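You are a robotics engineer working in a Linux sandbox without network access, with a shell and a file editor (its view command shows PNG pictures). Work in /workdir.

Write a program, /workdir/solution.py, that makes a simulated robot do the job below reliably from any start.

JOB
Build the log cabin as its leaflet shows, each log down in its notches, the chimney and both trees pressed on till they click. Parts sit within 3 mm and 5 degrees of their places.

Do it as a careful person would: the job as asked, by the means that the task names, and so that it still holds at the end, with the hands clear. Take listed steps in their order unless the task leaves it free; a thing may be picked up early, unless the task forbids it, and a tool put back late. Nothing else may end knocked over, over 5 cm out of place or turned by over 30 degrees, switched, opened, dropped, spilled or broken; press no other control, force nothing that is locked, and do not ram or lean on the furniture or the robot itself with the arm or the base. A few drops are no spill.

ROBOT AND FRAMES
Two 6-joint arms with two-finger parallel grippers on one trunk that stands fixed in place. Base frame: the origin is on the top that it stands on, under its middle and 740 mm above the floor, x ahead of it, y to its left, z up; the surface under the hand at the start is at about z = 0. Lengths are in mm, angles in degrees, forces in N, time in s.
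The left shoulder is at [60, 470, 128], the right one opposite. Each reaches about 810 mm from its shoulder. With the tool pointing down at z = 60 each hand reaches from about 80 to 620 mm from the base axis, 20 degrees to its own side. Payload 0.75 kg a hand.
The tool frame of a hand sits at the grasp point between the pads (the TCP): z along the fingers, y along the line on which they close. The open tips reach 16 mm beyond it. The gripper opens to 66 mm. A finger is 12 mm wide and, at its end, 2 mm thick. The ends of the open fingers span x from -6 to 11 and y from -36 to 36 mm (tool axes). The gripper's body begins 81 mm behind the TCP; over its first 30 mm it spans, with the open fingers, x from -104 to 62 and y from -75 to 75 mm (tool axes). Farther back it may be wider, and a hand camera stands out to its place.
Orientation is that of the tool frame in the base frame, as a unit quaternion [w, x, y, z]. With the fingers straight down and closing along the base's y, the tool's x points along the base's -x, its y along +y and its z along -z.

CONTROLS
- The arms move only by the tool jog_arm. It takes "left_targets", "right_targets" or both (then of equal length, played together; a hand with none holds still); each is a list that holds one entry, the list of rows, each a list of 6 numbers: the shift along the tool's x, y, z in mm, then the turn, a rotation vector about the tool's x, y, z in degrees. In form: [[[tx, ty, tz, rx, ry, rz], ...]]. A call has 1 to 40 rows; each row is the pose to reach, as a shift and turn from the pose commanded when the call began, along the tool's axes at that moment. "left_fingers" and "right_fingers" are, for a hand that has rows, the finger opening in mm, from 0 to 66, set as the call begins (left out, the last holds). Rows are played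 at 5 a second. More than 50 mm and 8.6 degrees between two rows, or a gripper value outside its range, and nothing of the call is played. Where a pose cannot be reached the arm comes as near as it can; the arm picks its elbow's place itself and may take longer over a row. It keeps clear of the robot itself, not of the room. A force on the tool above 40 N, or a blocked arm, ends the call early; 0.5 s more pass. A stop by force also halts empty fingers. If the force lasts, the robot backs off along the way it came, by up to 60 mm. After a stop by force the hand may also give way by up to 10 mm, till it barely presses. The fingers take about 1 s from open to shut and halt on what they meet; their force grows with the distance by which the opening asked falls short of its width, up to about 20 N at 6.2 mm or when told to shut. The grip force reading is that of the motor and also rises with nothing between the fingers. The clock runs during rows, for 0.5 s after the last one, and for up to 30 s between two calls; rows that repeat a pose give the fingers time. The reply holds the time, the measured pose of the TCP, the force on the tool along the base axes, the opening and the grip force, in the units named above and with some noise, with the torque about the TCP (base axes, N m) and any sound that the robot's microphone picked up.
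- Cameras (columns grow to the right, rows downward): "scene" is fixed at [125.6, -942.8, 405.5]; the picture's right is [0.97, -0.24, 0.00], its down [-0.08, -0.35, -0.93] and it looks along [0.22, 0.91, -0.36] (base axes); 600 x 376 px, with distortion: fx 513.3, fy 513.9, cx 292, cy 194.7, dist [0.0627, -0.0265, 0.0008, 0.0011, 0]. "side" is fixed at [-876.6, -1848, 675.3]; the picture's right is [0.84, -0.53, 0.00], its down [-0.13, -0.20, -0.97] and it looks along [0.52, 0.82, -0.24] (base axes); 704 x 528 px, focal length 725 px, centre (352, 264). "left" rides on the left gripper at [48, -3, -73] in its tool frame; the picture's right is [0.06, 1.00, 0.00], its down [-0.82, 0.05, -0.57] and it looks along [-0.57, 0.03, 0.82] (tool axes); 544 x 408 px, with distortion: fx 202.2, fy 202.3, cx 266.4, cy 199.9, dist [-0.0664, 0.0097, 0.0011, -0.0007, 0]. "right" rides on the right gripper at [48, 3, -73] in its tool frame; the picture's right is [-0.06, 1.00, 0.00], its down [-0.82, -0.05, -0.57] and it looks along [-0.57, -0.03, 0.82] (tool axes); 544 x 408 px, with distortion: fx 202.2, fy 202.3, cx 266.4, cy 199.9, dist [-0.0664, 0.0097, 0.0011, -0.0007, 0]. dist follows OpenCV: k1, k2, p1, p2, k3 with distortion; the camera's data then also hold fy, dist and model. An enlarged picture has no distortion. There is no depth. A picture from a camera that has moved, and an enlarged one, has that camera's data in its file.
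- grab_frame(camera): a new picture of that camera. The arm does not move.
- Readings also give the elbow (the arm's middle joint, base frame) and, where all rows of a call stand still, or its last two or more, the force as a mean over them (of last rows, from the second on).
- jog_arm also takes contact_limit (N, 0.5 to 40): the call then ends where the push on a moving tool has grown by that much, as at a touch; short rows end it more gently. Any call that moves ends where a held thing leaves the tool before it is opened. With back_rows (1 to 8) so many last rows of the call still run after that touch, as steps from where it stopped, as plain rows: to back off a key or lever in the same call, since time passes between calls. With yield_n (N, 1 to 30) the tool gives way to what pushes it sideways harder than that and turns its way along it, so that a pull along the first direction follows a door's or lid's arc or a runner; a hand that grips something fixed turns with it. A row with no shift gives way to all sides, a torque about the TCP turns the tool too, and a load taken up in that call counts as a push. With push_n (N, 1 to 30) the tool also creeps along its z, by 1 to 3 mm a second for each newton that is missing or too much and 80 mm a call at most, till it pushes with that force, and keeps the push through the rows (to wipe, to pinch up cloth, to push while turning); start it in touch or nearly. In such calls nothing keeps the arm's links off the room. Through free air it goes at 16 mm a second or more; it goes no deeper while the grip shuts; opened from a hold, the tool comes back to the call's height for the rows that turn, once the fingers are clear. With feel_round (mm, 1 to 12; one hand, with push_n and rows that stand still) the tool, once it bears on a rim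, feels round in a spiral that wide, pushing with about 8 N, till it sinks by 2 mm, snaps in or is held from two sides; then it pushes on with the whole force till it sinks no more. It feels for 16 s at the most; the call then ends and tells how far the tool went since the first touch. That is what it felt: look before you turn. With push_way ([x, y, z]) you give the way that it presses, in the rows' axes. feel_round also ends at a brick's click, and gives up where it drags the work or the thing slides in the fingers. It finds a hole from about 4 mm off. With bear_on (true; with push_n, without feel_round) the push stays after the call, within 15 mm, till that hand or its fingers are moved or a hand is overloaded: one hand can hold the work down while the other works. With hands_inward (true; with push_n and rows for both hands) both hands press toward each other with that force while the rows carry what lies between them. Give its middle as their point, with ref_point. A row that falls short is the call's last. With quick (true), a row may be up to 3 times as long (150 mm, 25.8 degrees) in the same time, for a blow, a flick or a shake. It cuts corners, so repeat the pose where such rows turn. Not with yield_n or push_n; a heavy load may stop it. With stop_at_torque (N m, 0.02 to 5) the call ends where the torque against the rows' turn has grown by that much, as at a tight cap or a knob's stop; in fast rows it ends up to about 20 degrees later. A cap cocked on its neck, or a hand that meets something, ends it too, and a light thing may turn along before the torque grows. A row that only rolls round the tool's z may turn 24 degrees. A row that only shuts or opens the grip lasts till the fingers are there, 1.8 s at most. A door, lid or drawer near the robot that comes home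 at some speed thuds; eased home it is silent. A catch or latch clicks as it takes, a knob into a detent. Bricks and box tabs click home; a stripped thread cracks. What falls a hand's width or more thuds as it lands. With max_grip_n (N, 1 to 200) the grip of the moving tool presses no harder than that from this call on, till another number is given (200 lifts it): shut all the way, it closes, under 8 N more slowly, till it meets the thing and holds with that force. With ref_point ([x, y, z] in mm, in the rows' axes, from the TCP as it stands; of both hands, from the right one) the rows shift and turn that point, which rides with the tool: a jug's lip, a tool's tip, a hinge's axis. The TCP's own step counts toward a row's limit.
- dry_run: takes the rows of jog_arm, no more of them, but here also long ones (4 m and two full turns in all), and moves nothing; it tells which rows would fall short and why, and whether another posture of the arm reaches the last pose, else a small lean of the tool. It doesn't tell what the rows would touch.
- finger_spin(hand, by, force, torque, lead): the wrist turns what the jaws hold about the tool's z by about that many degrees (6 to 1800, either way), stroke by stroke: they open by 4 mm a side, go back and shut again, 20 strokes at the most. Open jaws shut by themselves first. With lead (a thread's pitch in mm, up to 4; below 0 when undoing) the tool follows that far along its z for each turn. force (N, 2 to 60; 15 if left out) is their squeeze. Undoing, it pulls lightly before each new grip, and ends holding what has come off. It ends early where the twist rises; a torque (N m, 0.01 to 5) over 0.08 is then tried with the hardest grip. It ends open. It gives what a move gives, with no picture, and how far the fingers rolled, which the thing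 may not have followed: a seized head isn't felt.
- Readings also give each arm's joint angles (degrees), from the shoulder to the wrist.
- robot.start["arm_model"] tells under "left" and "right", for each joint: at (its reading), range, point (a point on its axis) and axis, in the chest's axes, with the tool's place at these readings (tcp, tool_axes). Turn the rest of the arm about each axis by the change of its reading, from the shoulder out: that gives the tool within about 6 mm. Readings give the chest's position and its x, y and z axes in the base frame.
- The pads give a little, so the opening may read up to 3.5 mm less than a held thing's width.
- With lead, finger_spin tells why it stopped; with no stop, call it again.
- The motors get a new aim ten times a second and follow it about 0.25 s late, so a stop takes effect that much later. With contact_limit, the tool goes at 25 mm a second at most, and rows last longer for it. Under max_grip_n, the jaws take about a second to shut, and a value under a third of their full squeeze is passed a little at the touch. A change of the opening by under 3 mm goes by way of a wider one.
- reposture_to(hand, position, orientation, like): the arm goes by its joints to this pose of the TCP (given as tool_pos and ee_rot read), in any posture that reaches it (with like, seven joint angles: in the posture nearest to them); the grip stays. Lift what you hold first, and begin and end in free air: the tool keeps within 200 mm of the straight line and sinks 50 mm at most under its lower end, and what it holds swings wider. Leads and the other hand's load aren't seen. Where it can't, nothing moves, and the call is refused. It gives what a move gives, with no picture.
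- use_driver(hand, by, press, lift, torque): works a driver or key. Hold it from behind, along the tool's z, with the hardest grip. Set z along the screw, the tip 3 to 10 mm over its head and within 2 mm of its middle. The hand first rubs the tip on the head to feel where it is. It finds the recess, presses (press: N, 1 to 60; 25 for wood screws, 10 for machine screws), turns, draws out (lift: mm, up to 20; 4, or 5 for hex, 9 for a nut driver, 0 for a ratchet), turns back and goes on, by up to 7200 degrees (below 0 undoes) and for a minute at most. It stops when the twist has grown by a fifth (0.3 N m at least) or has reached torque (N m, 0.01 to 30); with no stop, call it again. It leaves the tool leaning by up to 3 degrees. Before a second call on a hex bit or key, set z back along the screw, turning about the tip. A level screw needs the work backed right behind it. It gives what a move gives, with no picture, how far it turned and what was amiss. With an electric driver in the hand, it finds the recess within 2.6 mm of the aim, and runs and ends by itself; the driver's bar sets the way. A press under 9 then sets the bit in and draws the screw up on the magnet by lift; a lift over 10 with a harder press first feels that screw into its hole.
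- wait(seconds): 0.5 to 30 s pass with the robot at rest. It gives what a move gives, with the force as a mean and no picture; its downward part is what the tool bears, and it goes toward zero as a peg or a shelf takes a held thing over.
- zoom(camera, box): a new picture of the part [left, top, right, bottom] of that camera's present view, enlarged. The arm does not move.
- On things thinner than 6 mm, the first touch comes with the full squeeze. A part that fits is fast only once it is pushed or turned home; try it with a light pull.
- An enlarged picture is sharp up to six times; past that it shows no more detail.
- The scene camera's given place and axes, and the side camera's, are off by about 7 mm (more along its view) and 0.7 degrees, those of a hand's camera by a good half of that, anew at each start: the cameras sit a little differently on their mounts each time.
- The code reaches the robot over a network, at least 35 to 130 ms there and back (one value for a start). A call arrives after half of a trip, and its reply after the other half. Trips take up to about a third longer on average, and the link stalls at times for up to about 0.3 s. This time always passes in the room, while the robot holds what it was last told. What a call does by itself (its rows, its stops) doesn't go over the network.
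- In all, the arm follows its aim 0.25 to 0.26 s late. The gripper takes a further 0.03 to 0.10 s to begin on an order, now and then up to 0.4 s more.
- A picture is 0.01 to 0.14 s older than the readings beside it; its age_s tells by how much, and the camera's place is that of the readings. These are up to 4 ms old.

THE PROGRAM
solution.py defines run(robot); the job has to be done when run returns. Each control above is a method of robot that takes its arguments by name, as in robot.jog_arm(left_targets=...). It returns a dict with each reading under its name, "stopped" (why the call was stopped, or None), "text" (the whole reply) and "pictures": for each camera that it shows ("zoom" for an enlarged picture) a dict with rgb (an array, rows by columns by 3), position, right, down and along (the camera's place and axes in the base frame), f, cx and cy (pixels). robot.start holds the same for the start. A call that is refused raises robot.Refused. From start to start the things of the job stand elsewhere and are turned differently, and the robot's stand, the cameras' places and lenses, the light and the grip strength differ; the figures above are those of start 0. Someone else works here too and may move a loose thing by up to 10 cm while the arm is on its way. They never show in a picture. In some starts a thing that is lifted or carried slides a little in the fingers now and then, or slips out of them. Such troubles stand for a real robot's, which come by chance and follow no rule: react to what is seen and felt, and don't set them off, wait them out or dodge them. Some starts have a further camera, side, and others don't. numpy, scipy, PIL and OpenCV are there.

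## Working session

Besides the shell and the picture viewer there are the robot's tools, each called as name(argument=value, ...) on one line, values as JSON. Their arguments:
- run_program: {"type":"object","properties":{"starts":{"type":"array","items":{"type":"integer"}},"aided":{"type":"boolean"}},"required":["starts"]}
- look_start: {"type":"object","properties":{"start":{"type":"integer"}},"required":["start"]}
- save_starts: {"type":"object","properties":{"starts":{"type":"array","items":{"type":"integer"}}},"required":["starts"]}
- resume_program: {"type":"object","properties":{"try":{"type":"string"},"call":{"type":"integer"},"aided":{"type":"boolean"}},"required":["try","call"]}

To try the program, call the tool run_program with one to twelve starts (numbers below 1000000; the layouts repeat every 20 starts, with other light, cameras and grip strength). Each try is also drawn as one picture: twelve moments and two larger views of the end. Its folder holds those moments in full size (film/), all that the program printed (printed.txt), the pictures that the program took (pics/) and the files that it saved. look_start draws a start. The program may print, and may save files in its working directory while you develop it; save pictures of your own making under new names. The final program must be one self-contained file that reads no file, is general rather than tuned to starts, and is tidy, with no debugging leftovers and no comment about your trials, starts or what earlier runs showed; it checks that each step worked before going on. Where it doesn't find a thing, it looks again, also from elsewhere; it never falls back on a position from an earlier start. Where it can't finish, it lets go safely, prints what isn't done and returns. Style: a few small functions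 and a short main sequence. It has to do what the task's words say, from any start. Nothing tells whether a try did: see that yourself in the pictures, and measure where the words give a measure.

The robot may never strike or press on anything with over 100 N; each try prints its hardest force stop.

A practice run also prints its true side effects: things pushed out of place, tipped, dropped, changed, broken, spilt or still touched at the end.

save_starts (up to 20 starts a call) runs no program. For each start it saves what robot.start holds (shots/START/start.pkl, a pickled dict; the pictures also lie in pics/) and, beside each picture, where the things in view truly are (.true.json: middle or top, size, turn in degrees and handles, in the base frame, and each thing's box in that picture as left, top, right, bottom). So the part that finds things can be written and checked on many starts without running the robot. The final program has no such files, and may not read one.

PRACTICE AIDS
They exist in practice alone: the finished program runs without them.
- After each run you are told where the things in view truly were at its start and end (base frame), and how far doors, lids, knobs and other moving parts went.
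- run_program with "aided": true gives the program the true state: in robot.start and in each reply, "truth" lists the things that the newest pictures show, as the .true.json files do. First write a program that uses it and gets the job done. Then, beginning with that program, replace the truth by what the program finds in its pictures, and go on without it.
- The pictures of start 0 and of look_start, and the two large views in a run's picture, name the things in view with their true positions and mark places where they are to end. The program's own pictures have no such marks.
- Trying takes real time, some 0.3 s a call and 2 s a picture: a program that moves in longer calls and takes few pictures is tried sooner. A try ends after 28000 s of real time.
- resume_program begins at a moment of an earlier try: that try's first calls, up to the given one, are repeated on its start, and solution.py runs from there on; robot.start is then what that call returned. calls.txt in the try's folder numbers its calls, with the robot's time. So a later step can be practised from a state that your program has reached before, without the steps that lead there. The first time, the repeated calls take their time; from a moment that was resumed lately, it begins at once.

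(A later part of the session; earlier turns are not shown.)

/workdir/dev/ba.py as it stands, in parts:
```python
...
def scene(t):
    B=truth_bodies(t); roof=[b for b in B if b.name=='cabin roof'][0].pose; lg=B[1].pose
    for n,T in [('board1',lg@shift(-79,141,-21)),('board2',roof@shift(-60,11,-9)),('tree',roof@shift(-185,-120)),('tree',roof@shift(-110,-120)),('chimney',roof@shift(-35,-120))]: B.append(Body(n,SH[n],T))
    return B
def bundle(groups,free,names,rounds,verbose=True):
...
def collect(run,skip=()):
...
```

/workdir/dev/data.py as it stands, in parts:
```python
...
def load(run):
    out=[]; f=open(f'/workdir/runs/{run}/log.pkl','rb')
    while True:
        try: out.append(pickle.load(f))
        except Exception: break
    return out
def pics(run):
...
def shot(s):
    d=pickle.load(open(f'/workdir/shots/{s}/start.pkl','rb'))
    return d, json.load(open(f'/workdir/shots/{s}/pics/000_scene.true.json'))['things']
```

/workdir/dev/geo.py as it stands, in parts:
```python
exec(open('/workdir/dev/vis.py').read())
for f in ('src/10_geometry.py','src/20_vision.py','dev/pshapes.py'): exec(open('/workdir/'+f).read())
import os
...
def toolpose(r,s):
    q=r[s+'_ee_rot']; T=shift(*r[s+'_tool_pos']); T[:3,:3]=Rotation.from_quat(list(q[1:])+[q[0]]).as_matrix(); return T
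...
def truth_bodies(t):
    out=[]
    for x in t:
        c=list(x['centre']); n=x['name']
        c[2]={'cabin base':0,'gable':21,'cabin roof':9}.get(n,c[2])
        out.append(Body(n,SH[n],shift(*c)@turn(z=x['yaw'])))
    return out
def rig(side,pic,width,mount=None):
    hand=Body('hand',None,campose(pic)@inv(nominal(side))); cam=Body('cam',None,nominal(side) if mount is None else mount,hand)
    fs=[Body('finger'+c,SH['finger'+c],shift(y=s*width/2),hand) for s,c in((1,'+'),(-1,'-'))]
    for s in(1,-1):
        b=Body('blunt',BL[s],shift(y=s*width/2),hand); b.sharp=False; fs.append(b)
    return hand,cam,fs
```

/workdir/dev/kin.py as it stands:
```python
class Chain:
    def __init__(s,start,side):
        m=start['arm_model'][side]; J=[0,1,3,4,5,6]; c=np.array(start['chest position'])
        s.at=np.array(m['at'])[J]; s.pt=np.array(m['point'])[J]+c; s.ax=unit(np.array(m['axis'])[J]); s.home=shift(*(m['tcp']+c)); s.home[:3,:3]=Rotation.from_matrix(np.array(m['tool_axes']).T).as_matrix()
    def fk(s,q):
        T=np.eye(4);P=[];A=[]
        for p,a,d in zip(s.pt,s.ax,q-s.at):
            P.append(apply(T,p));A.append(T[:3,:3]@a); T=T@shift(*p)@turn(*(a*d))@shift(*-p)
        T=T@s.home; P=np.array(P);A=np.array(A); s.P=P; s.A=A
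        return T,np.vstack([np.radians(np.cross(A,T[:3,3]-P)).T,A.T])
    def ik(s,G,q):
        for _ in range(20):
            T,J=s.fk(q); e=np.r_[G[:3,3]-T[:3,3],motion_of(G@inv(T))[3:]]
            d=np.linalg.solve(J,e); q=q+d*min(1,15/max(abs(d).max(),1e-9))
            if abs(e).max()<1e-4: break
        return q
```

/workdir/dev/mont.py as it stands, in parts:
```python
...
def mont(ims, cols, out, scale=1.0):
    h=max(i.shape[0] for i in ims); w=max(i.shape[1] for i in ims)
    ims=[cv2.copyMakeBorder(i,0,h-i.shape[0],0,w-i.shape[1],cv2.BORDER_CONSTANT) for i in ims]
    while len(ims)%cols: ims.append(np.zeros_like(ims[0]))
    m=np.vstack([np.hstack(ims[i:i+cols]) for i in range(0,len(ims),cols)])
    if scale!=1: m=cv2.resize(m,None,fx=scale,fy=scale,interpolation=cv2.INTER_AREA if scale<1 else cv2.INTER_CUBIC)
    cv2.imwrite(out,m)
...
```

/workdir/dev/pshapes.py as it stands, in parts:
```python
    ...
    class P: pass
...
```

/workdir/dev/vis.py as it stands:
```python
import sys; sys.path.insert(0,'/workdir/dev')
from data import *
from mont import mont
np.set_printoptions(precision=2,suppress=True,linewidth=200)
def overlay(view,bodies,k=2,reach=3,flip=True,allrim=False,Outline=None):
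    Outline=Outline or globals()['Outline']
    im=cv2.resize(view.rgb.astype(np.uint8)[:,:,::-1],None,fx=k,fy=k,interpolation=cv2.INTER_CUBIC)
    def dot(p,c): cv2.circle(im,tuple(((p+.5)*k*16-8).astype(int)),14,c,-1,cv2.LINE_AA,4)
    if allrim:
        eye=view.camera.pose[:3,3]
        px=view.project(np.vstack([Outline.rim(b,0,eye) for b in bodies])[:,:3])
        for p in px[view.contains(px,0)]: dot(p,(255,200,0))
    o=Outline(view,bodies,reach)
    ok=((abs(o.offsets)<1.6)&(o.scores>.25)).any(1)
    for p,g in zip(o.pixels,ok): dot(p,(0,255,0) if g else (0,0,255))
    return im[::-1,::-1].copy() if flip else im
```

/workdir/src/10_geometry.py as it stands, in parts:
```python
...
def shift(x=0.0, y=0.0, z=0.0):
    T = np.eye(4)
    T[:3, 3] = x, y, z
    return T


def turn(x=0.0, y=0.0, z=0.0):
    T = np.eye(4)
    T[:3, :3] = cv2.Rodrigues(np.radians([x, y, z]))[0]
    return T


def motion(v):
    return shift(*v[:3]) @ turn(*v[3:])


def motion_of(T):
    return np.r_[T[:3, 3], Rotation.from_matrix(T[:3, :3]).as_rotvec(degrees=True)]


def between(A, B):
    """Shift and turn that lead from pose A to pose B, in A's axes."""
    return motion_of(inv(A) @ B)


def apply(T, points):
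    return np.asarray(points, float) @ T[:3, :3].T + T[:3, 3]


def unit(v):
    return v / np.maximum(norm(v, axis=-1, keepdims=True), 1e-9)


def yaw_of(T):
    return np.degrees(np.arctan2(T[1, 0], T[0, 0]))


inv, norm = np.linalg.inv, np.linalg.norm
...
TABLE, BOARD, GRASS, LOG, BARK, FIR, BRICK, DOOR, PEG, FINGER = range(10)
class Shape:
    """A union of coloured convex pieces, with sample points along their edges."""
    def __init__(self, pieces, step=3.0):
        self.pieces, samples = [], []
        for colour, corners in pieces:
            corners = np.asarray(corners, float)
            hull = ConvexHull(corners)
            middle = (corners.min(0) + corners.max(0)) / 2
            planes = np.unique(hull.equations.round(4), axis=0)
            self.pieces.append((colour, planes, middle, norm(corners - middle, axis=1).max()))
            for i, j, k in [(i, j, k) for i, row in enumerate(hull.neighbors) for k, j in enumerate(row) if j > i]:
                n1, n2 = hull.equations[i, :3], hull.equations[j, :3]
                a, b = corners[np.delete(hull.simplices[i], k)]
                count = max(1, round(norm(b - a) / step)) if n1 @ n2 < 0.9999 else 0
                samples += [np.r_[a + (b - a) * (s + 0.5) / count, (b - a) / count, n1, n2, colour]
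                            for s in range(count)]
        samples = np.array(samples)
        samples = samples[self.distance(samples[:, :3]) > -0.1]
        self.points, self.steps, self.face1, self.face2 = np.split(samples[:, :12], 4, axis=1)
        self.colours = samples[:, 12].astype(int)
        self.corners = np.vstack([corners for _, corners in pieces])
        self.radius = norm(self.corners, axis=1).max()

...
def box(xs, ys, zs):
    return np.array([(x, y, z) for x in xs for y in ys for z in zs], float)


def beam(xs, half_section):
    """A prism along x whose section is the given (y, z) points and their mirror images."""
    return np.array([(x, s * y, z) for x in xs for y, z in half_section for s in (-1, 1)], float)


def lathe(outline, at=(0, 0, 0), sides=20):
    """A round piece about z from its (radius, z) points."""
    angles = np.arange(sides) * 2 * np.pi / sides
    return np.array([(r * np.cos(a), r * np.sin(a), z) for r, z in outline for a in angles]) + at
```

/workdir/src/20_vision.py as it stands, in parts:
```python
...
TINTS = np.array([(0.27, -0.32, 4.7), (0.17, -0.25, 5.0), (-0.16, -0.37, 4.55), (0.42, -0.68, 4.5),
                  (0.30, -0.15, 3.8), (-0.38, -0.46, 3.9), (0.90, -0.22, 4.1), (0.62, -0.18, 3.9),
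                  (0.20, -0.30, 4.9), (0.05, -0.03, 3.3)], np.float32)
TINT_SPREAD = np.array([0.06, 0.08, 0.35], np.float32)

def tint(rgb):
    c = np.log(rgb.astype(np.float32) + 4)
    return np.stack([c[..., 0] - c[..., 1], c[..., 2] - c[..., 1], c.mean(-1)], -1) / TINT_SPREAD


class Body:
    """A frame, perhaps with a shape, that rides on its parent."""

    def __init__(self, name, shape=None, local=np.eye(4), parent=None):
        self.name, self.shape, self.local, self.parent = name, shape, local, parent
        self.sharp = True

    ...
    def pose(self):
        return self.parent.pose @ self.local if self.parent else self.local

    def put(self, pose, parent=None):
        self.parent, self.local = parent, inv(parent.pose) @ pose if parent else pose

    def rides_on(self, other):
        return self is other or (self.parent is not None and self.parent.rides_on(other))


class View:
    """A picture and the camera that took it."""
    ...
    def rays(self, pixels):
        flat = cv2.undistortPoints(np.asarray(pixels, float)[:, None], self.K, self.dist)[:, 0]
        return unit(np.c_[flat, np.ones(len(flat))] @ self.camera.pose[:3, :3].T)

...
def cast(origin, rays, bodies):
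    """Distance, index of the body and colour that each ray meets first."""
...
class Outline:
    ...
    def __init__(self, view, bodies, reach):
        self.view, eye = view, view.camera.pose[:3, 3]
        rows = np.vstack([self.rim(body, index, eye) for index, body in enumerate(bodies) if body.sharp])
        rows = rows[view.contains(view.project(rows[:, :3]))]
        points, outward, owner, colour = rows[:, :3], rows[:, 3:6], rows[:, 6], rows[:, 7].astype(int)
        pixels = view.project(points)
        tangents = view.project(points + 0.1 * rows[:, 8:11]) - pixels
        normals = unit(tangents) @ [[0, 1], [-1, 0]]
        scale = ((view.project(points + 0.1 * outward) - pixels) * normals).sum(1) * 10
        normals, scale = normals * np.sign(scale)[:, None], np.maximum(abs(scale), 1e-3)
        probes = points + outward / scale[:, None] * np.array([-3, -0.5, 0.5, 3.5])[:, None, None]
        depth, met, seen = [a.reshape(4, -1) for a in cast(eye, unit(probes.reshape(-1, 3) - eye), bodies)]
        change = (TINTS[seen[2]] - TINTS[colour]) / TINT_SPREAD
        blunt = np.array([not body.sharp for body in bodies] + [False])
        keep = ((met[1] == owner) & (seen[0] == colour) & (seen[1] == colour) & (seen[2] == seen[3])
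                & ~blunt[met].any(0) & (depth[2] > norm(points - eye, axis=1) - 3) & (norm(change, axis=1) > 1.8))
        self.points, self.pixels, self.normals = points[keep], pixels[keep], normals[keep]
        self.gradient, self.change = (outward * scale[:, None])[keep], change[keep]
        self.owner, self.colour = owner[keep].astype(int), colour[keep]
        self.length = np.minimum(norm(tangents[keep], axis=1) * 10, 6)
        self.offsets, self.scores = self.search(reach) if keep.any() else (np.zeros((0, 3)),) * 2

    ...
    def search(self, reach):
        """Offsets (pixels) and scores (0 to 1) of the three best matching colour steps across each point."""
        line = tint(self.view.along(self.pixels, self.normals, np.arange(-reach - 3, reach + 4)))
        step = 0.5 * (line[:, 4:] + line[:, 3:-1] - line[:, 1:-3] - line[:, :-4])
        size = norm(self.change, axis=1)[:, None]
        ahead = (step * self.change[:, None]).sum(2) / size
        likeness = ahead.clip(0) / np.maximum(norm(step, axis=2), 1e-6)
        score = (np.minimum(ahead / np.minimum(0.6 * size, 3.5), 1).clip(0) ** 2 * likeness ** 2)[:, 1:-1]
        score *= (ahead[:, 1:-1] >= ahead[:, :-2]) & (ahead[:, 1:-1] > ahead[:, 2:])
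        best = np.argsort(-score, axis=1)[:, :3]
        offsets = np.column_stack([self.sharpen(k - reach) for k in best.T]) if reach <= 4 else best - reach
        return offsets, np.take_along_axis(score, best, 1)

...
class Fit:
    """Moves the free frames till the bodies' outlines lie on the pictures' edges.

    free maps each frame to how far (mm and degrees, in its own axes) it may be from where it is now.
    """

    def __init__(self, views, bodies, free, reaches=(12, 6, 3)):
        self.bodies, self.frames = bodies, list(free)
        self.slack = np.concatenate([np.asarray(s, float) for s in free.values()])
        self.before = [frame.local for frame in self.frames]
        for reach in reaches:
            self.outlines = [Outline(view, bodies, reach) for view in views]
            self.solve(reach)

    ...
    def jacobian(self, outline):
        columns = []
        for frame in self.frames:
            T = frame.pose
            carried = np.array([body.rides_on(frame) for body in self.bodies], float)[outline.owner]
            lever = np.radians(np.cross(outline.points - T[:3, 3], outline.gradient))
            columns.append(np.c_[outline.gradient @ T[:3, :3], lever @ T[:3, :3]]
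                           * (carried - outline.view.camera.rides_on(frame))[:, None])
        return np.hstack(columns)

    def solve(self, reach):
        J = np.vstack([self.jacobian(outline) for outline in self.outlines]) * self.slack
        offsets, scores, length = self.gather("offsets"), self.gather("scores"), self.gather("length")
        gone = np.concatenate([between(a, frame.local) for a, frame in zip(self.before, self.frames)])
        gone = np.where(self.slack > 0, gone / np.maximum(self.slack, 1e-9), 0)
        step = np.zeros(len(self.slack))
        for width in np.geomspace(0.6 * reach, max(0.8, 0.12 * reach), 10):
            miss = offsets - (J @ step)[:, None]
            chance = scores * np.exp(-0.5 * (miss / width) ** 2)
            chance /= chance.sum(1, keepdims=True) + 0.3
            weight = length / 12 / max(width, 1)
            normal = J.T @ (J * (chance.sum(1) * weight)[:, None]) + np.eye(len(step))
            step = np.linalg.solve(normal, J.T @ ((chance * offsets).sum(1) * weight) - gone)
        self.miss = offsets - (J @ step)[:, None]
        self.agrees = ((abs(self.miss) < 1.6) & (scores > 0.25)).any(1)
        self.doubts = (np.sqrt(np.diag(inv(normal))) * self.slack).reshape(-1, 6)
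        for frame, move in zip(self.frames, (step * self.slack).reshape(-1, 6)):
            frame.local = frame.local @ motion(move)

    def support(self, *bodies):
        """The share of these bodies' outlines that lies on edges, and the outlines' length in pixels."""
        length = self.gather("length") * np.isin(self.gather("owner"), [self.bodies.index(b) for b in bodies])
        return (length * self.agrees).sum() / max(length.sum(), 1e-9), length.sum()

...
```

```bash
cd /workdir; export OMP_NUM_THREADS=1
cat > /tmp/b.py <<'E'
exec(open('/workdir/dev/geo.py').read()); exec(open('/workdir/dev/kin.py').read())
rows=[];Y=[];k=0
for run in (1,2,3):
  out,am,cp=pickle.load(open(f'runs/006_start{run}/id.pkl','rb')); st=load(f'006_start{run}')[0][2]
  for s in('left','right'):
    ch=Chain({'arm_model':am,'chest position':cp},s); p0=np.array(st[s+'_tool_pos']); print('start tilt',motion_of(toolpose(st,s)@turn(y=180))[3:])
    for tag,Q,r in out[:60]:
        if tag not in((-1,6),(1,6)): continue
        qr=ch.ik(toolpose(r,s),Q[s]); T,J=ch.fk(qr); P=ch.P; sg=np.array([1,1,-1,1,-1,1])*tag[0]
        x=np.cross(P[2]-P[1],[0,0,-1])@ch.A[1]/1000
        A=np.zeros((6,36+10)); M=np.eye(6); M[:3,3:]=np.radians(np.cross(np.eye(3),T[:3,3]-p0)).T
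        A[:,6*k:6*k+6]=-inv(J)@M; A[:,36:42]=np.diag(sg); A[1,42]=sg[1]*x; A[1,43]=1; A[1,44]=x; A[2,45]=1
        rows.append(A);Y.append(Q[s]-qr)
    k+=1
A=np.vstack(rows);Y=np.concatenate(Y); reg=np.diag(np.r_[np.tile([.15,.15,.15,0,0,0],6),np.zeros(10)])
c=np.linalg.lstsq(np.vstack([A,reg]),np.r_[Y,np.zeros(46)],rcond=None)[0]; print(c[:36].reshape(6,6),c[36:],(A@c-Y).reshape(-1,6).std(0))
E
python3 /tmp/b.py
python3 - <<'E'
s=open('src/20_vision.py').read()
s=s.replace("""        blunt = np.array""","""        change[colour == FINGER] = 0, 0, 3
        blunt = np.array""")
s=s.replace("""        size = norm(self.change""","""        step[self.colour == FINGER, :, :2] = 0
        size = norm(self.change""").replace("np.float32) + 4)","np.float32) + 8)")
open('src/20_vision.py','w').write(s)
E
cat > /tmp/a.py <<'E'
exec(open('/workdir/dev/ba.py').read())
D=[]
g=np.mgrid[2:408:3,2:544:3][::-1]; px=g.reshape(2,-1).T
def stats(v,B):
    d,o,c=cast(v.camera.pose[:3,3],v.rays(px),B); r=v.rays(px); e=v.camera.pose[:3,3]; P=e+r*(-e[2]/np.minimum(r[:,2:],-1e-3))
    c[(o<0)&~((P[:,0]>100)&(P[:,0]<480)&(abs(P[:,1])<350))]=-1; c[o>=len(B)-2]=-1
    C=c.reshape(g.shape[1:]).astype(np.float32); k=np.ones((3,3)); ok=(cv2.erode(C,k)==cv2.dilate(C,k)).ravel()&(c>=0)
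    f=(tint(cv2.GaussianBlur(v.rgb,(0,0),.8))*TINT_SPREAD)[px[:,1],px[:,0]]; D.append((c[ok],f[ok]))
for side in('left','right'):
    for s in range(20):
        d,t=shot(s); pic=d['pictures'][side]; B=scene(t)
        B[16].local=B[1].pose@shift(-85,135,-21); B[17].local=B[15].pose@shift(-60,5,-9)
        hand,cam,fs=rig(side,pic,d[side+'_width']); v=View(pic,cam)
        f=Fit([v],fs,{cam:[3,3,5,.3,.3,.3]},(24,12,6,3))
        h=Fit([v],B+fs,{hand:[4,4,4,3,3,3]},(30,20,12,6,3))
        if f.support(*fs)[0]<.8: print('finger',side,s,f.support(*fs)[0])
        if h.support(*B)[0]>.8: stats(v,B+fs)
G,free,B,m=collect('004_start0'); bundle(G,free,[],(8,4,3),False)
for v,b in G:
    if not v.zoom: stats(v,b)
mu=TINTS.copy()
for it in range(5):
    off=[np.median((f-mu[c])[c!=FINGER],0) for c,f in D]; off=np.array(off)-np.mean(off,0)
    C=np.concatenate([c for c,f in D]); F=np.vstack([f-o for (c,f),o in zip(D,off)])
    for k in range(10):
        if (C==k).sum()>3: mu[k]=np.median(F[C==k],0)
print(len(D),'offset sd',off.std(0),abs(off).max(0))
for k,n in enumerate('TABLE BOARD GRASS LOG BARK FIR BRICK DOOR PEG FINGER'.split()):
    if (C==k).sum()>3: print(n,(C==k).sum(),mu[k],F[C==k].std(0),np.percentile(F[C==k],2,0),np.percentile(F[C==k],98,0),np.corrcoef(F[C==k].T)[[0,0,1],[1,2,2]])
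E
python3 /tmp/a.py
```

```text
start tilt [ 0.34  0.57 -0.  ]
start tilt [-0.8   0.46  0.11]
start tilt [ 0.34  0.34 -0.  ]
start tilt [-0.57  0.34  0.11]
start tilt [ 0.34  0.34 -0.  ]
start tilt [-0.57  0.46 -0.11]
[[ 0.22 -0.13  6.31  0.   -0.29 -0.01]
 [-0.44 -1.25 10.35  0.22 -0.14  0.12]
 [-0.06 -0.16  5.61 -0.17 -0.32 -0.05]
 [-0.51 -1.64  7.93  0.36 -0.15  0.11]
 [-0.6   0.54  4.39 -0.07 -0.3  -0.02]
 [-0.5  -1.2   8.27  0.26 -0.2  -0.07]] [ 0.15  0.8   0.39  0.2   0.34  0.17  1.6  -0.6  -3.29 -0.27] [0.12 0.15 0.19 0.16 0.18 0.2 ]
finger left 1 0.7124449414698779
finger left 3 0.6689261566663237
finger left 6 0.6619385990278722
finger left 10 0.7845242457353824
finger left 12 0.7605783185838051
finger left 14 0.7562179131922495
finger left 18 0.7449882469813397
finger left 19 0.6891015639822078
{}
51 offset sd [0.04 0.04 0.13] [0.21 0.12 0.35]
TABLE 106270 [ 0.23 -0.24  4.88] [0.02 0.03 0.2 ] [ 0.19 -0.3   4.3 ] [ 0.27 -0.18  5.12] [-0.54 -0.58  0.32]
BOARD 113551 [ 0.17 -0.19  4.97] [0.03 0.04 0.3 ] [ 0.13 -0.31  4.08] [ 0.25 -0.12  5.34] [-0.46 -0.82  0.37]
GRASS 73136 [-0.17 -0.35  4.7 ] [0.02 0.02 0.13] [-0.19 -0.39  4.3 ] [-0.14 -0.3   4.86] [ 0.56 -0.32  0.16]
LOG 41051 [ 0.38 -0.51  4.65] [0.03 0.08 0.22] [ 0.31 -0.68  4.08] [ 0.44 -0.36  4.99] [-0.75 -0.71  0.47]
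BARK 21641 [ 0.25 -0.1   4.17] [0.04 0.04 0.26] [ 0.17 -0.19  3.49] [ 0.34 -0.02  4.53] [-0.26 -0.28 -0.01]
FIR 2440 [-0.33 -0.37  4.03] [0.04 0.05 0.2 ] [-0.39 -0.45  3.63] [-0.22 -0.23  4.39] [ 0.07 -0.28  0.48]
BRICK 536 [ 0.81 -0.12  4.07] [0.08 0.07 0.32] [ 0.67 -0.31  3.47] [ 0.98 -0.02  4.75] [-0.33 -0.6   0.31]
DOOR 815 [ 0.49 -0.15  4.32] [0.13 0.12 0.33] [ 0.18 -0.4   3.49] [0.68 0.03 4.94] [ 0.61 -0.66 -0.07]
PEG 4 [ 0.07 -0.26  4.85] [0.07 0.05 0.23] [-0.04 -0.33  4.53] [ 0.15 -0.21  5.13] [0.97 0.99 0.99]
FINGER 12785 [ 0.09 -0.02  3.8 ] [0.05 0.08 0.38] [ 0.03 -0.25  2.66] [0.23 0.09 4.69] [-0.63  0.13 -0.14]
```

```bash
cd /workdir; export OMP_NUM_THREADS=1
python3 - <<'E'
s=open('src/20_vision.py').read()
i=s.index("TINTS = "); j=s.index("TINT_SPREAD = ")
s=s[:i]+'''TINTS = np.array([(0.23, -0.25, 4.80), (0.17, -0.19, 5.00), (-0.17, -0.35, 4.68), (0.38, -0.54, 4.60),
                  (0.25, -0.11, 4.00), (-0.33, -0.37, 4.03), (0.81, -0.14, 4.10), (0.55, -0.12, 4.10),
                  (0.17, -0.26, 4.95), (0.09, -0.02, 3.70)], np.float32)
'''+s[j:]
s=s.replace("[0.06, 0.08, 0.35]","[0.05, 0.06, 0.3]").replace("change[colour == FINGER] = 0, 0, 3","change[colour == FINGER] = 0, -2, 3").replace("step[self.colour == FINGER, :, :2] = 0","step[self.colour == FINGER, :, 0] = 0").replace("> 1.8))","> 1.5))")
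s=s.replace('''    def rides_on(self''','''    def pivot(self):
        """The axes about which it is adjusted: those of the hand that holds it, else upright ones at its origin."""
        return self.parent.pose if self.parent and not self.parent.shape else shift(*self.pose[:3, 3])

    def rides_on(self''')
s=s.replace("        self.before = [frame.local for frame in self.frames]\n","        self.gone = np.zeros(len(self.slack))\n")
s=s.replace("""        gone = np.concatenate([between(a, frame.local) for a, frame in zip(self.before, self.frames)])
        gone = np.where(self.slack > 0, gone / np.maximum(self.slack, 1e-9), 0)
""","").replace("* weight) - gone)","* weight) - self.gone)")
s=s.replace("            T = frame.pose\n            carried","            T = frame.pivot()\n            carried")
s=s.replace("            frame.local = frame.local @ motion(move)\n","            frame.put(frame.pivot() @ motion(move) @ inv(frame.pivot()) @ frame.pose, frame.parent)\n        self.gone += step\n")
s=s.replace("(mm and degrees, in its own axes)","(mm and degrees about its pivot)")
open('src/20_vision.py','w').write(s)
s=open('src/10_geometry.py').read()
s=s.replace("        self.corners = np.vstack([corners for _, corners in pieces])\n","        self.hulls = [np.asarray(corners, float) for _, corners in pieces]\n        self.corners = np.vstack(self.hulls)\n        cells = np.vstack([self.corners, self.points])\n        self.cloud = cells[np.unique((cells / 5).round(), axis=0, return_index=True)[1]]\n")
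open('src/10_geometry.py','w').write(s)
E
cat > src/15_parts.py <<'E'


# ---------------------------------------------------------------- the kit

UPPER_HALF = [(11, 0), (9.3, 6.6), (4.2, 12)]
LOWER_HALF = [(y, -z) for y, z in UPPER_HALF]
PEG_OUTLINE = [(3, 0), (3, 8.5), (1.8, 10)]
PLATE_TOP, CABIN_Y, DOOR_Y, TREE_X, TREE_Y, CHIMNEY_X, RIDGE_TOP = 18, 20, -38, 75, -78, 50, 64.5


def log_pieces(length, section):
    half = length / 2
    waist = [(y, z) if abs(z) < 6 else (9.45, 6 * np.sign(z)) for y, z in section if abs(z) < 10]
    spans = [(-half, 13.3 - half), (36.7 - half, half - 36.7), (half - 13.3, half)]
    return [(LOG, beam((-half, half), waist))] + [(LOG, beam(span, section)) for span in spans]


def gable_pieces():
    cheek = np.array([(x, y, z) for x, z in [(8, 0), (8, 42.7), (62.5, 4), (62.5, 0)] for y in (-11, 11)])
    return log_pieces(125, LOWER_HALF) + [(LOG, cheek), (LOG, cheek * [-1, 1, 1]),
                                          (LOG, box((-8, 8), (-11, 11), (0, 28.2)))]


def base_pieces():
    pieces = [(GRASS, np.vstack([box((a - 110, 110 - a), (b - 100, 100 - b), (c, PLATE_TOP - c))
                                 for a, b, c in [(0, 1.2, 1.2), (1.2, 0, 1.2), (1.2, 1.2, 0)]]))]
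    frame = (PLATE_TOP, PLATE_TOP + 7.7)
    for s in (-1, 1):
        sill = shift(60 * s, CABIN_Y, PLATE_TOP) @ turn(z=90)
        pieces += [(LOG, apply(sill, corners)) for _, corners in log_pieces(125, UPPER_HALF)]
        pieces += [(PEG, lathe(PEG_OUTLINE, (TREE_X * s, TREE_Y, PLATE_TOP), 12)),
                   (BARK, box((-20.5, 20.5), (DOOR_Y + 4.9 * s, DOOR_Y + 7.5 * s), frame)),
                   (BARK, box((17.9 * s, 20.5 * s), (DOOR_Y - 7.5, DOOR_Y + 7.5), frame))]
    return pieces


def roof_pieces():
    slope = np.array([(x, y, z) for x in (-89.6, 89.6) for y, z in [(0, 55), (0, 49), (69.7, 6.5), (69.2, 0)]])
    return [(BARK, slope), (BARK, slope * [1, -1, 1]), (BARK, box((-89.5, 89.5), (-8.7, 8.7), (49.3, RIDGE_TOP))),
            (PEG, lathe(PEG_OUTLINE, (CHIMNEY_X, 0, RIDGE_TOP), 12))]


def tree_pieces():
    tiers = [[(15, 12), (15, 21), (9, 34)], [(12, 34), (6, 47)], [(8.3, 47), (1, 63.6)]]
    return [(FIR, lathe(tier)) for tier in tiers] + [(BARK, lathe([(9, 0), (9, 12)]))]


def door_pieces():
    return [(DOOR, box((-17, 17), (-4, 4), (-26, 26)))]


def chimney_pieces():
    return [(BRICK, lathe([(8.9, 0), (8.9, 26)])), (BRICK, lathe([(10.5, 26), (10.5, 29.5)]))]


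class Kind:
    """A sort of part: its shape, the turns that leave it the same, how it can lie and where to grip it.

    A grip is a frame whose y axis is the line on which the fingers close, with the width there.
    """

    def __init__(self, name, pieces, alike=(), grips=(), step=3.0):
        self.name, self.shape, self.colour = name, Shape(pieces, step), pieces[0][0]
        self.alike, self.grips = [np.eye(4), *alike], grips
        self.rests = [shift(z=-self.shape.corners[:, 2].min())]


HALF_TURN = [turn(z=180)]
FLIPS = [turn(z=180), turn(x=180), turn(y=180)]
SPINS = [turn(z=a) for a in range(15, 360, 15)]
BASE = Kind("cabin base", base_pieces())
TRAY = Kind("board", [(BOARD, box((-170, 170), (-160, 160), (0, 9)))], HALF_TURN, step=6)
LONG_LOG = Kind("long log", log_pieces(170, UPPER_HALF + LOWER_HALF), FLIPS, [(shift(z=2), 22)])
SHORT_LOG = Kind("short log", log_pieces(125, UPPER_HALF + LOWER_HALF), FLIPS, [(shift(z=2), 22)])
GABLE = Kind("gable", gable_pieces(), HALF_TURN, [(shift(z=16), 22)])
POLE = Kind("ridge pole", [(BARK, apply(turn(y=90), lathe([(7, -79), (7, 79)])))], HALF_TURN, [(shift(z=5), 14)])
PANEL = Kind("door", door_pieces(), (), [(shift(z=15) @ turn(z=90), 34)], step=2)
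ROOF = Kind("roof", roof_pieces(), (), [(shift(z=61), 18)])
CHIMNEY = Kind("chimney", chimney_pieces(), SPINS, [(shift(z=22) @ turn(z=a), 21) for a in range(0, 180, 15)], step=2)
TREE = Kind("tree", tree_pieces(), SPINS, [(shift(z=19) @ turn(z=a), 30) for a in range(0, 180, 15)], step=2)
E
cat > src/30_arm.py <<'E'


# ---------------------------------------------------------------- the arms

DOWN = turn(y=180)
PAD = 6  # the middle of the pads lies this far beyond the TCP
WRIST = (0, 0, -200)
FINGER_TIP = np.vstack([box((-1.4, 7.9), (0, 1.5), (15.4,)), box((-12.4, 16.6), (2.3, 17), (-22.6,))])
FINGER_ROOT = np.vstack([box((-14, 18), (0.5, 18), (-20,)), box((-24, 29), (0.5, 24), (-34, -52)),
                         box((-22, 22), (0.5, 28), (-81,))])
PALM = [box((-26, 30), (-75, 75), (-115, -81)), box((-104, 36), (-30, 30), (-200, -86)),
        box((36, 66), (-20, 20), (-98, -64))]


class Interrupted(Exception):
    """A step did not go as planned and has to be taken up again."""


class Arm:
    """One arm: where its hand truly is, and moves that allow for the sag and friction of its joints."""

    def __init__(self, robot, side):
        self.robot, self.side, self.sign = robot, side, 1 if side == "left" else -1
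        model, chest = robot.start["arm_model"][side], np.array(robot.start["chest position"])
        used = norm(model["axis"], axis=1) > 0.5
        self.zero, self.limits = np.array(model["at"])[used], np.array(model["range"])[used]
        self.points, self.axes = np.array(model["point"])[used] + chest, unit(np.array(model["axis"])[used])
        self.home = frame(model["tcp"] + chest, *model["tool_axes"])
        self.hand = Body(side + " hand")
        picture = robot.start["pictures"][side]
        mount = frame(*(picture[key] for key in ("position", "right", "down", "along")))
        self.camera = Body("camera", None, inv(self.tool(robot.start)) @ mount, self.hand)
        self.tips = [Body("tip", Shape([(FINGER, FINGER_TIP * [1, s, 1])], 1.5), parent=self.hand) for s in (-1, 1)]
        self.roots = [Body("root", Shape([(FINGER, FINGER_ROOT * [1, s, 1])], 10), parent=self.hand, sharp=False)
                      for s in (-1, 1)]
        self.palm = Body("palm", Shape([(FINGER, corners) for corners in PALM], 15), parent=self.hand, sharp=False)
        self.read_angles = self.zero
        self.bias = np.zeros(6)  # true joint angles less those read
        self.strain = np.zeros(6)  # where each joint's command lies in its dead band, from -1 to 1
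        self.stickiness = np.ones(6)
        self.other = None
        self.read(robot.start)

    @property
    def angles(self):
        return self.read_angles + self.bias

    @property
    def gripper(self):
        return self.tips + self.roots + [self.palm]

    def tool(self, reply):
        T = shift(*reply[self.side + "_tool_pos"])
        T[:3, :3] = Rotation.from_quat(np.roll(reply[self.side + "_ee_rot"], -1)).as_matrix()
        return T

    def chain(self, angles):
        """The tool's pose and the joints' points and axes at these angles."""
        T, points, axes = np.eye(4), [], []
        for point, axis, change in zip(self.points, self.axes, angles - self.zero):
            points.append(apply(T, point))
            axes.append(T[:3, :3] @ axis)
            joint = turn(*axis * change)
            joint[:3, 3] = point - joint[:3, :3] @ point
            T = T @ joint
        return T @ self.home, np.array(points), np.array(axes)

    def solve(self, pose, angles):
        for _ in range(30):
            T, points, axes = self.chain(angles)
            miss = np.r_[pose[:3, 3] - T[:3, 3], motion_of(pose @ inv(T))[3:]]
            if abs(miss).max() < 0.005:
                break
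            step = np.linalg.solve(np.c_[np.radians(np.cross(axes, T[:3, 3] - points)), axes].T, miss)
            angles = angles + step * min(1, 25 / abs(step).max())
        return angles

    def stretch(self, pose):
        return norm(apply(pose, WRIST) - self.points[1])

    def posture(self, pose):
        """Joint angles that reach the pose well within the joints' ranges, or None."""
        if not 170 < self.stretch(pose) < 588:
            return None
        x, y, _ = apply(pose, WRIST) - self.points[0]
        heading = np.degrees(np.arctan2(y, x))
        roll = (yaw_of(pose @ turn(z=90)) - 90 - heading + 180) % 360 - 180
        angles = self.solve(pose, np.array([-self.sign * heading, 0, 100, 0, 70, self.sign * roll]))
        angles[5] = (angles[5] + 180) % 360 - 180
        inside = (angles > self.limits[:, 0] + 8).all() and (angles < self.limits[:, 1] - 8).all()
        reached = abs(between(self.chain(angles)[0], pose)).max() < 0.1
        return angles if inside and reached and angles[4] > 15 and angles[2] > 25 else None

    def read(self, reply):
        self.read_angles = self.solve(self.tool(reply), self.read_angles)
        self.hand.local = self.chain(self.angles)[0]
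        self.spread(reply[self.side + "_width"])

    def spread(self, width):
        self.width = width
        for finger, s in zip(self.tips + self.roots, (-1, 1, -1, 1)):
            finger.local = shift(y=s * width / 2)

    def learn(self):
        """Keep what a picture told about the hand's true pose."""
        self.bias = self.solve(self.hand.pose, self.angles) - self.read_angles

    def play(self, angles):
        """The middle and half the width of each joint's dead band, as command less reading."""
        _, points, axes = self.chain(angles)
        lever = np.cross(axes[1], points[1] - points[2])[2] / 1000
        return (np.array([0, -0.6 - 3.3 * lever, -0.27, 0, 0, 0]),
                np.array([0.15, max(0.8 + 1.6 * lever, 0.5), 0.39, 0.2, 0.34, 0.17]) * self.stickiness)

    def follow(self, path, fingers=None):
        """Go through a list of true joint angles, one a row."""
        for first in range(0, len(path), 36):
            self.play_rows(np.array(path[first:first + 36]) - self.bias, fingers)

    def play_rows(self, goals, fingers):
        start, strain = self.read_angles, self.strain
        sag, half = self.play(start)
        origin, aims = self.chain(start + sag + strain * half)[0], []
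        still = abs(goals - start).max(0) < 0.025
        for before, goal in zip([start, *goals], goals):
            strain = np.where(still, strain.clip(-0.5, 0.5), np.sign(goal - before))
            aims = aims or [start + sag + 0.8 * strain * half]
            sag, half = self.play(goal)
            aims.append(goal + sag + strain * half)
        reply = self.jog([between(origin, self.chain(aim)[0]) for aim in aims + aims[-1:]], fingers)
        moved = ~still & (abs(self.read_angles - start) > 0.15)
        short = (goals[-1] - self.read_angles) * strain
        self.strain = np.where(moved, strain * (1 + short.clip(-0.08, 0) / half),
                               ((aims[-1] - self.read_angles - sag) / half).clip(-1, 1))
        return reply

    def jog(self, rows, fingers=None, **options):
        if fingers is not None:
            options[self.side + "_fingers"] = float(np.clip(fingers, 0, 66))
        reply = self.robot.jog_arm(**{self.side + "_targets": [np.asarray(rows, float).tolist()]}, **options)
        self.read(reply)
        self.other.read(reply)
        if reply["stopped"]:
            self.strain = np.zeros(6)
            raise Interrupted(reply["stopped"])
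        return reply

    def grip(self, width):
        self.jog(np.zeros((1, 6)), width)

    def paced(self, corners, step):
        """Rows along a list of joint angles, at most step mm apart and slower at both ends."""
        fine = np.vstack([np.linspace(a, b, 2 + int(abs(b - a).max() / 4))[:-1] for a, b in zip(corners, corners[1:])]
                         + [corners[-1]])
        poses = [self.chain(angles)[0] for angles in fine]
        moves = np.array([between(a, b) for a, b in zip(poses, poses[1:])])
        gone = np.r_[0, np.maximum(norm(moves[:, :3], axis=1) / step, norm(moves[:, 3:], axis=1) / 6).cumsum()]
        ramp = np.arange(1, int(gone[-1] + min(gone[-1], 2)) + 2)
        marks = np.minimum(np.minimum(ramp, ramp[::-1]), 3).cumsum()
        return np.column_stack([np.interp(marks / marks[-1] * gone[-1], gone, column) for column in fine.T])

    def line(self, start, end):
        """Joint angles along the straight way from one set of angles to a pose."""
        origin, corners = self.chain(start)[0], [start]
        way = between(origin, end)
        for share in np.linspace(0, 1, 2 + int(norm(way[:3]) / 8))[1:]:
            corners.append(self.solve(origin @ motion(way * share), corners[-1]))
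        return corners

    def move(self, pose, fingers=None, step=15):
        self.follow(self.paced(self.line(self.angles, pose), step), fingers)

    def settle(self, pose, within=0.6, tries=3):
        """Move to the pose and correct what the readings show to be left."""
        for _ in range(tries):
            miss = between(self.hand.pose, pose)
            if norm(miss[:3]) < within and norm(miss[3:]) < within:
                return
            self.move(pose)
E
python3 - <<'E'
s=open('/workdir/src/10_geometry.py').read()
s=s.replace('''def motion(v):''','''def frame(origin, x, y, z):
    T = shift(*origin)
    T[:3, :3] = Rotation.from_matrix(np.column_stack([x, y, z])).as_matrix()
    return T


def motion(v):''')
open('/workdir/src/10_geometry.py','w').write(s)
s=open('/workdir/src/20_vision.py').read()
s=s.replace('''parent=None):
        self.name, self.shape, self.local, self.parent = name, shape, local, parent
        self.sharp = True''','''parent=None, sharp=True):
        self.name, self.shape, self.local, self.parent, self.sharp = name, shape, local, parent, sharp''')
open('/workdir/src/20_vision.py','w').write(s)
E
cat > /tmp/a.py <<'E'
exec(open('/workdir/dev/geo.py').read())
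exec(open('/workdir/src/30_arm.py').read())
P=pics('005_start0'); ims=[]
for k in (4,7):
    i,side,pic,r,t,z=P[k]
    B=truth_bodies(t); hand,cam,fs=rig(side,pic,66); v=View(pic,cam)
    Fit([v],fs,{cam:[3,3,5,.3,.3,.3]},(24,12,6,3))
    Fit([v],B+fs,{hand:[8,8,8,4,4,4]},(24,12,6,3))
    T=shift(-1,7,1)@toolpose(r,'left'); T[:3,:3]=(turn(1.5,1.2,1.4)@T)[:3,:3]; w=r['left_width']/2
    G=Body('g',Shape([(FINGER,c) for c in PALM]+[(FINGER,(c+[0,w,0])*[1,s,1]) for c in(FINGER_TIP,FINGER_ROOT) for s in(-1,1)]),T)
    v.rgb=255*(v.rgb/255)**.6
    ims.append(overlay(v,[G],4,allrim=True)[0:900,650:1550])
mont(ims,2,'/tmp/m.png',.8)
E
python3 /tmp/a.py
```

```text
(no output)
```

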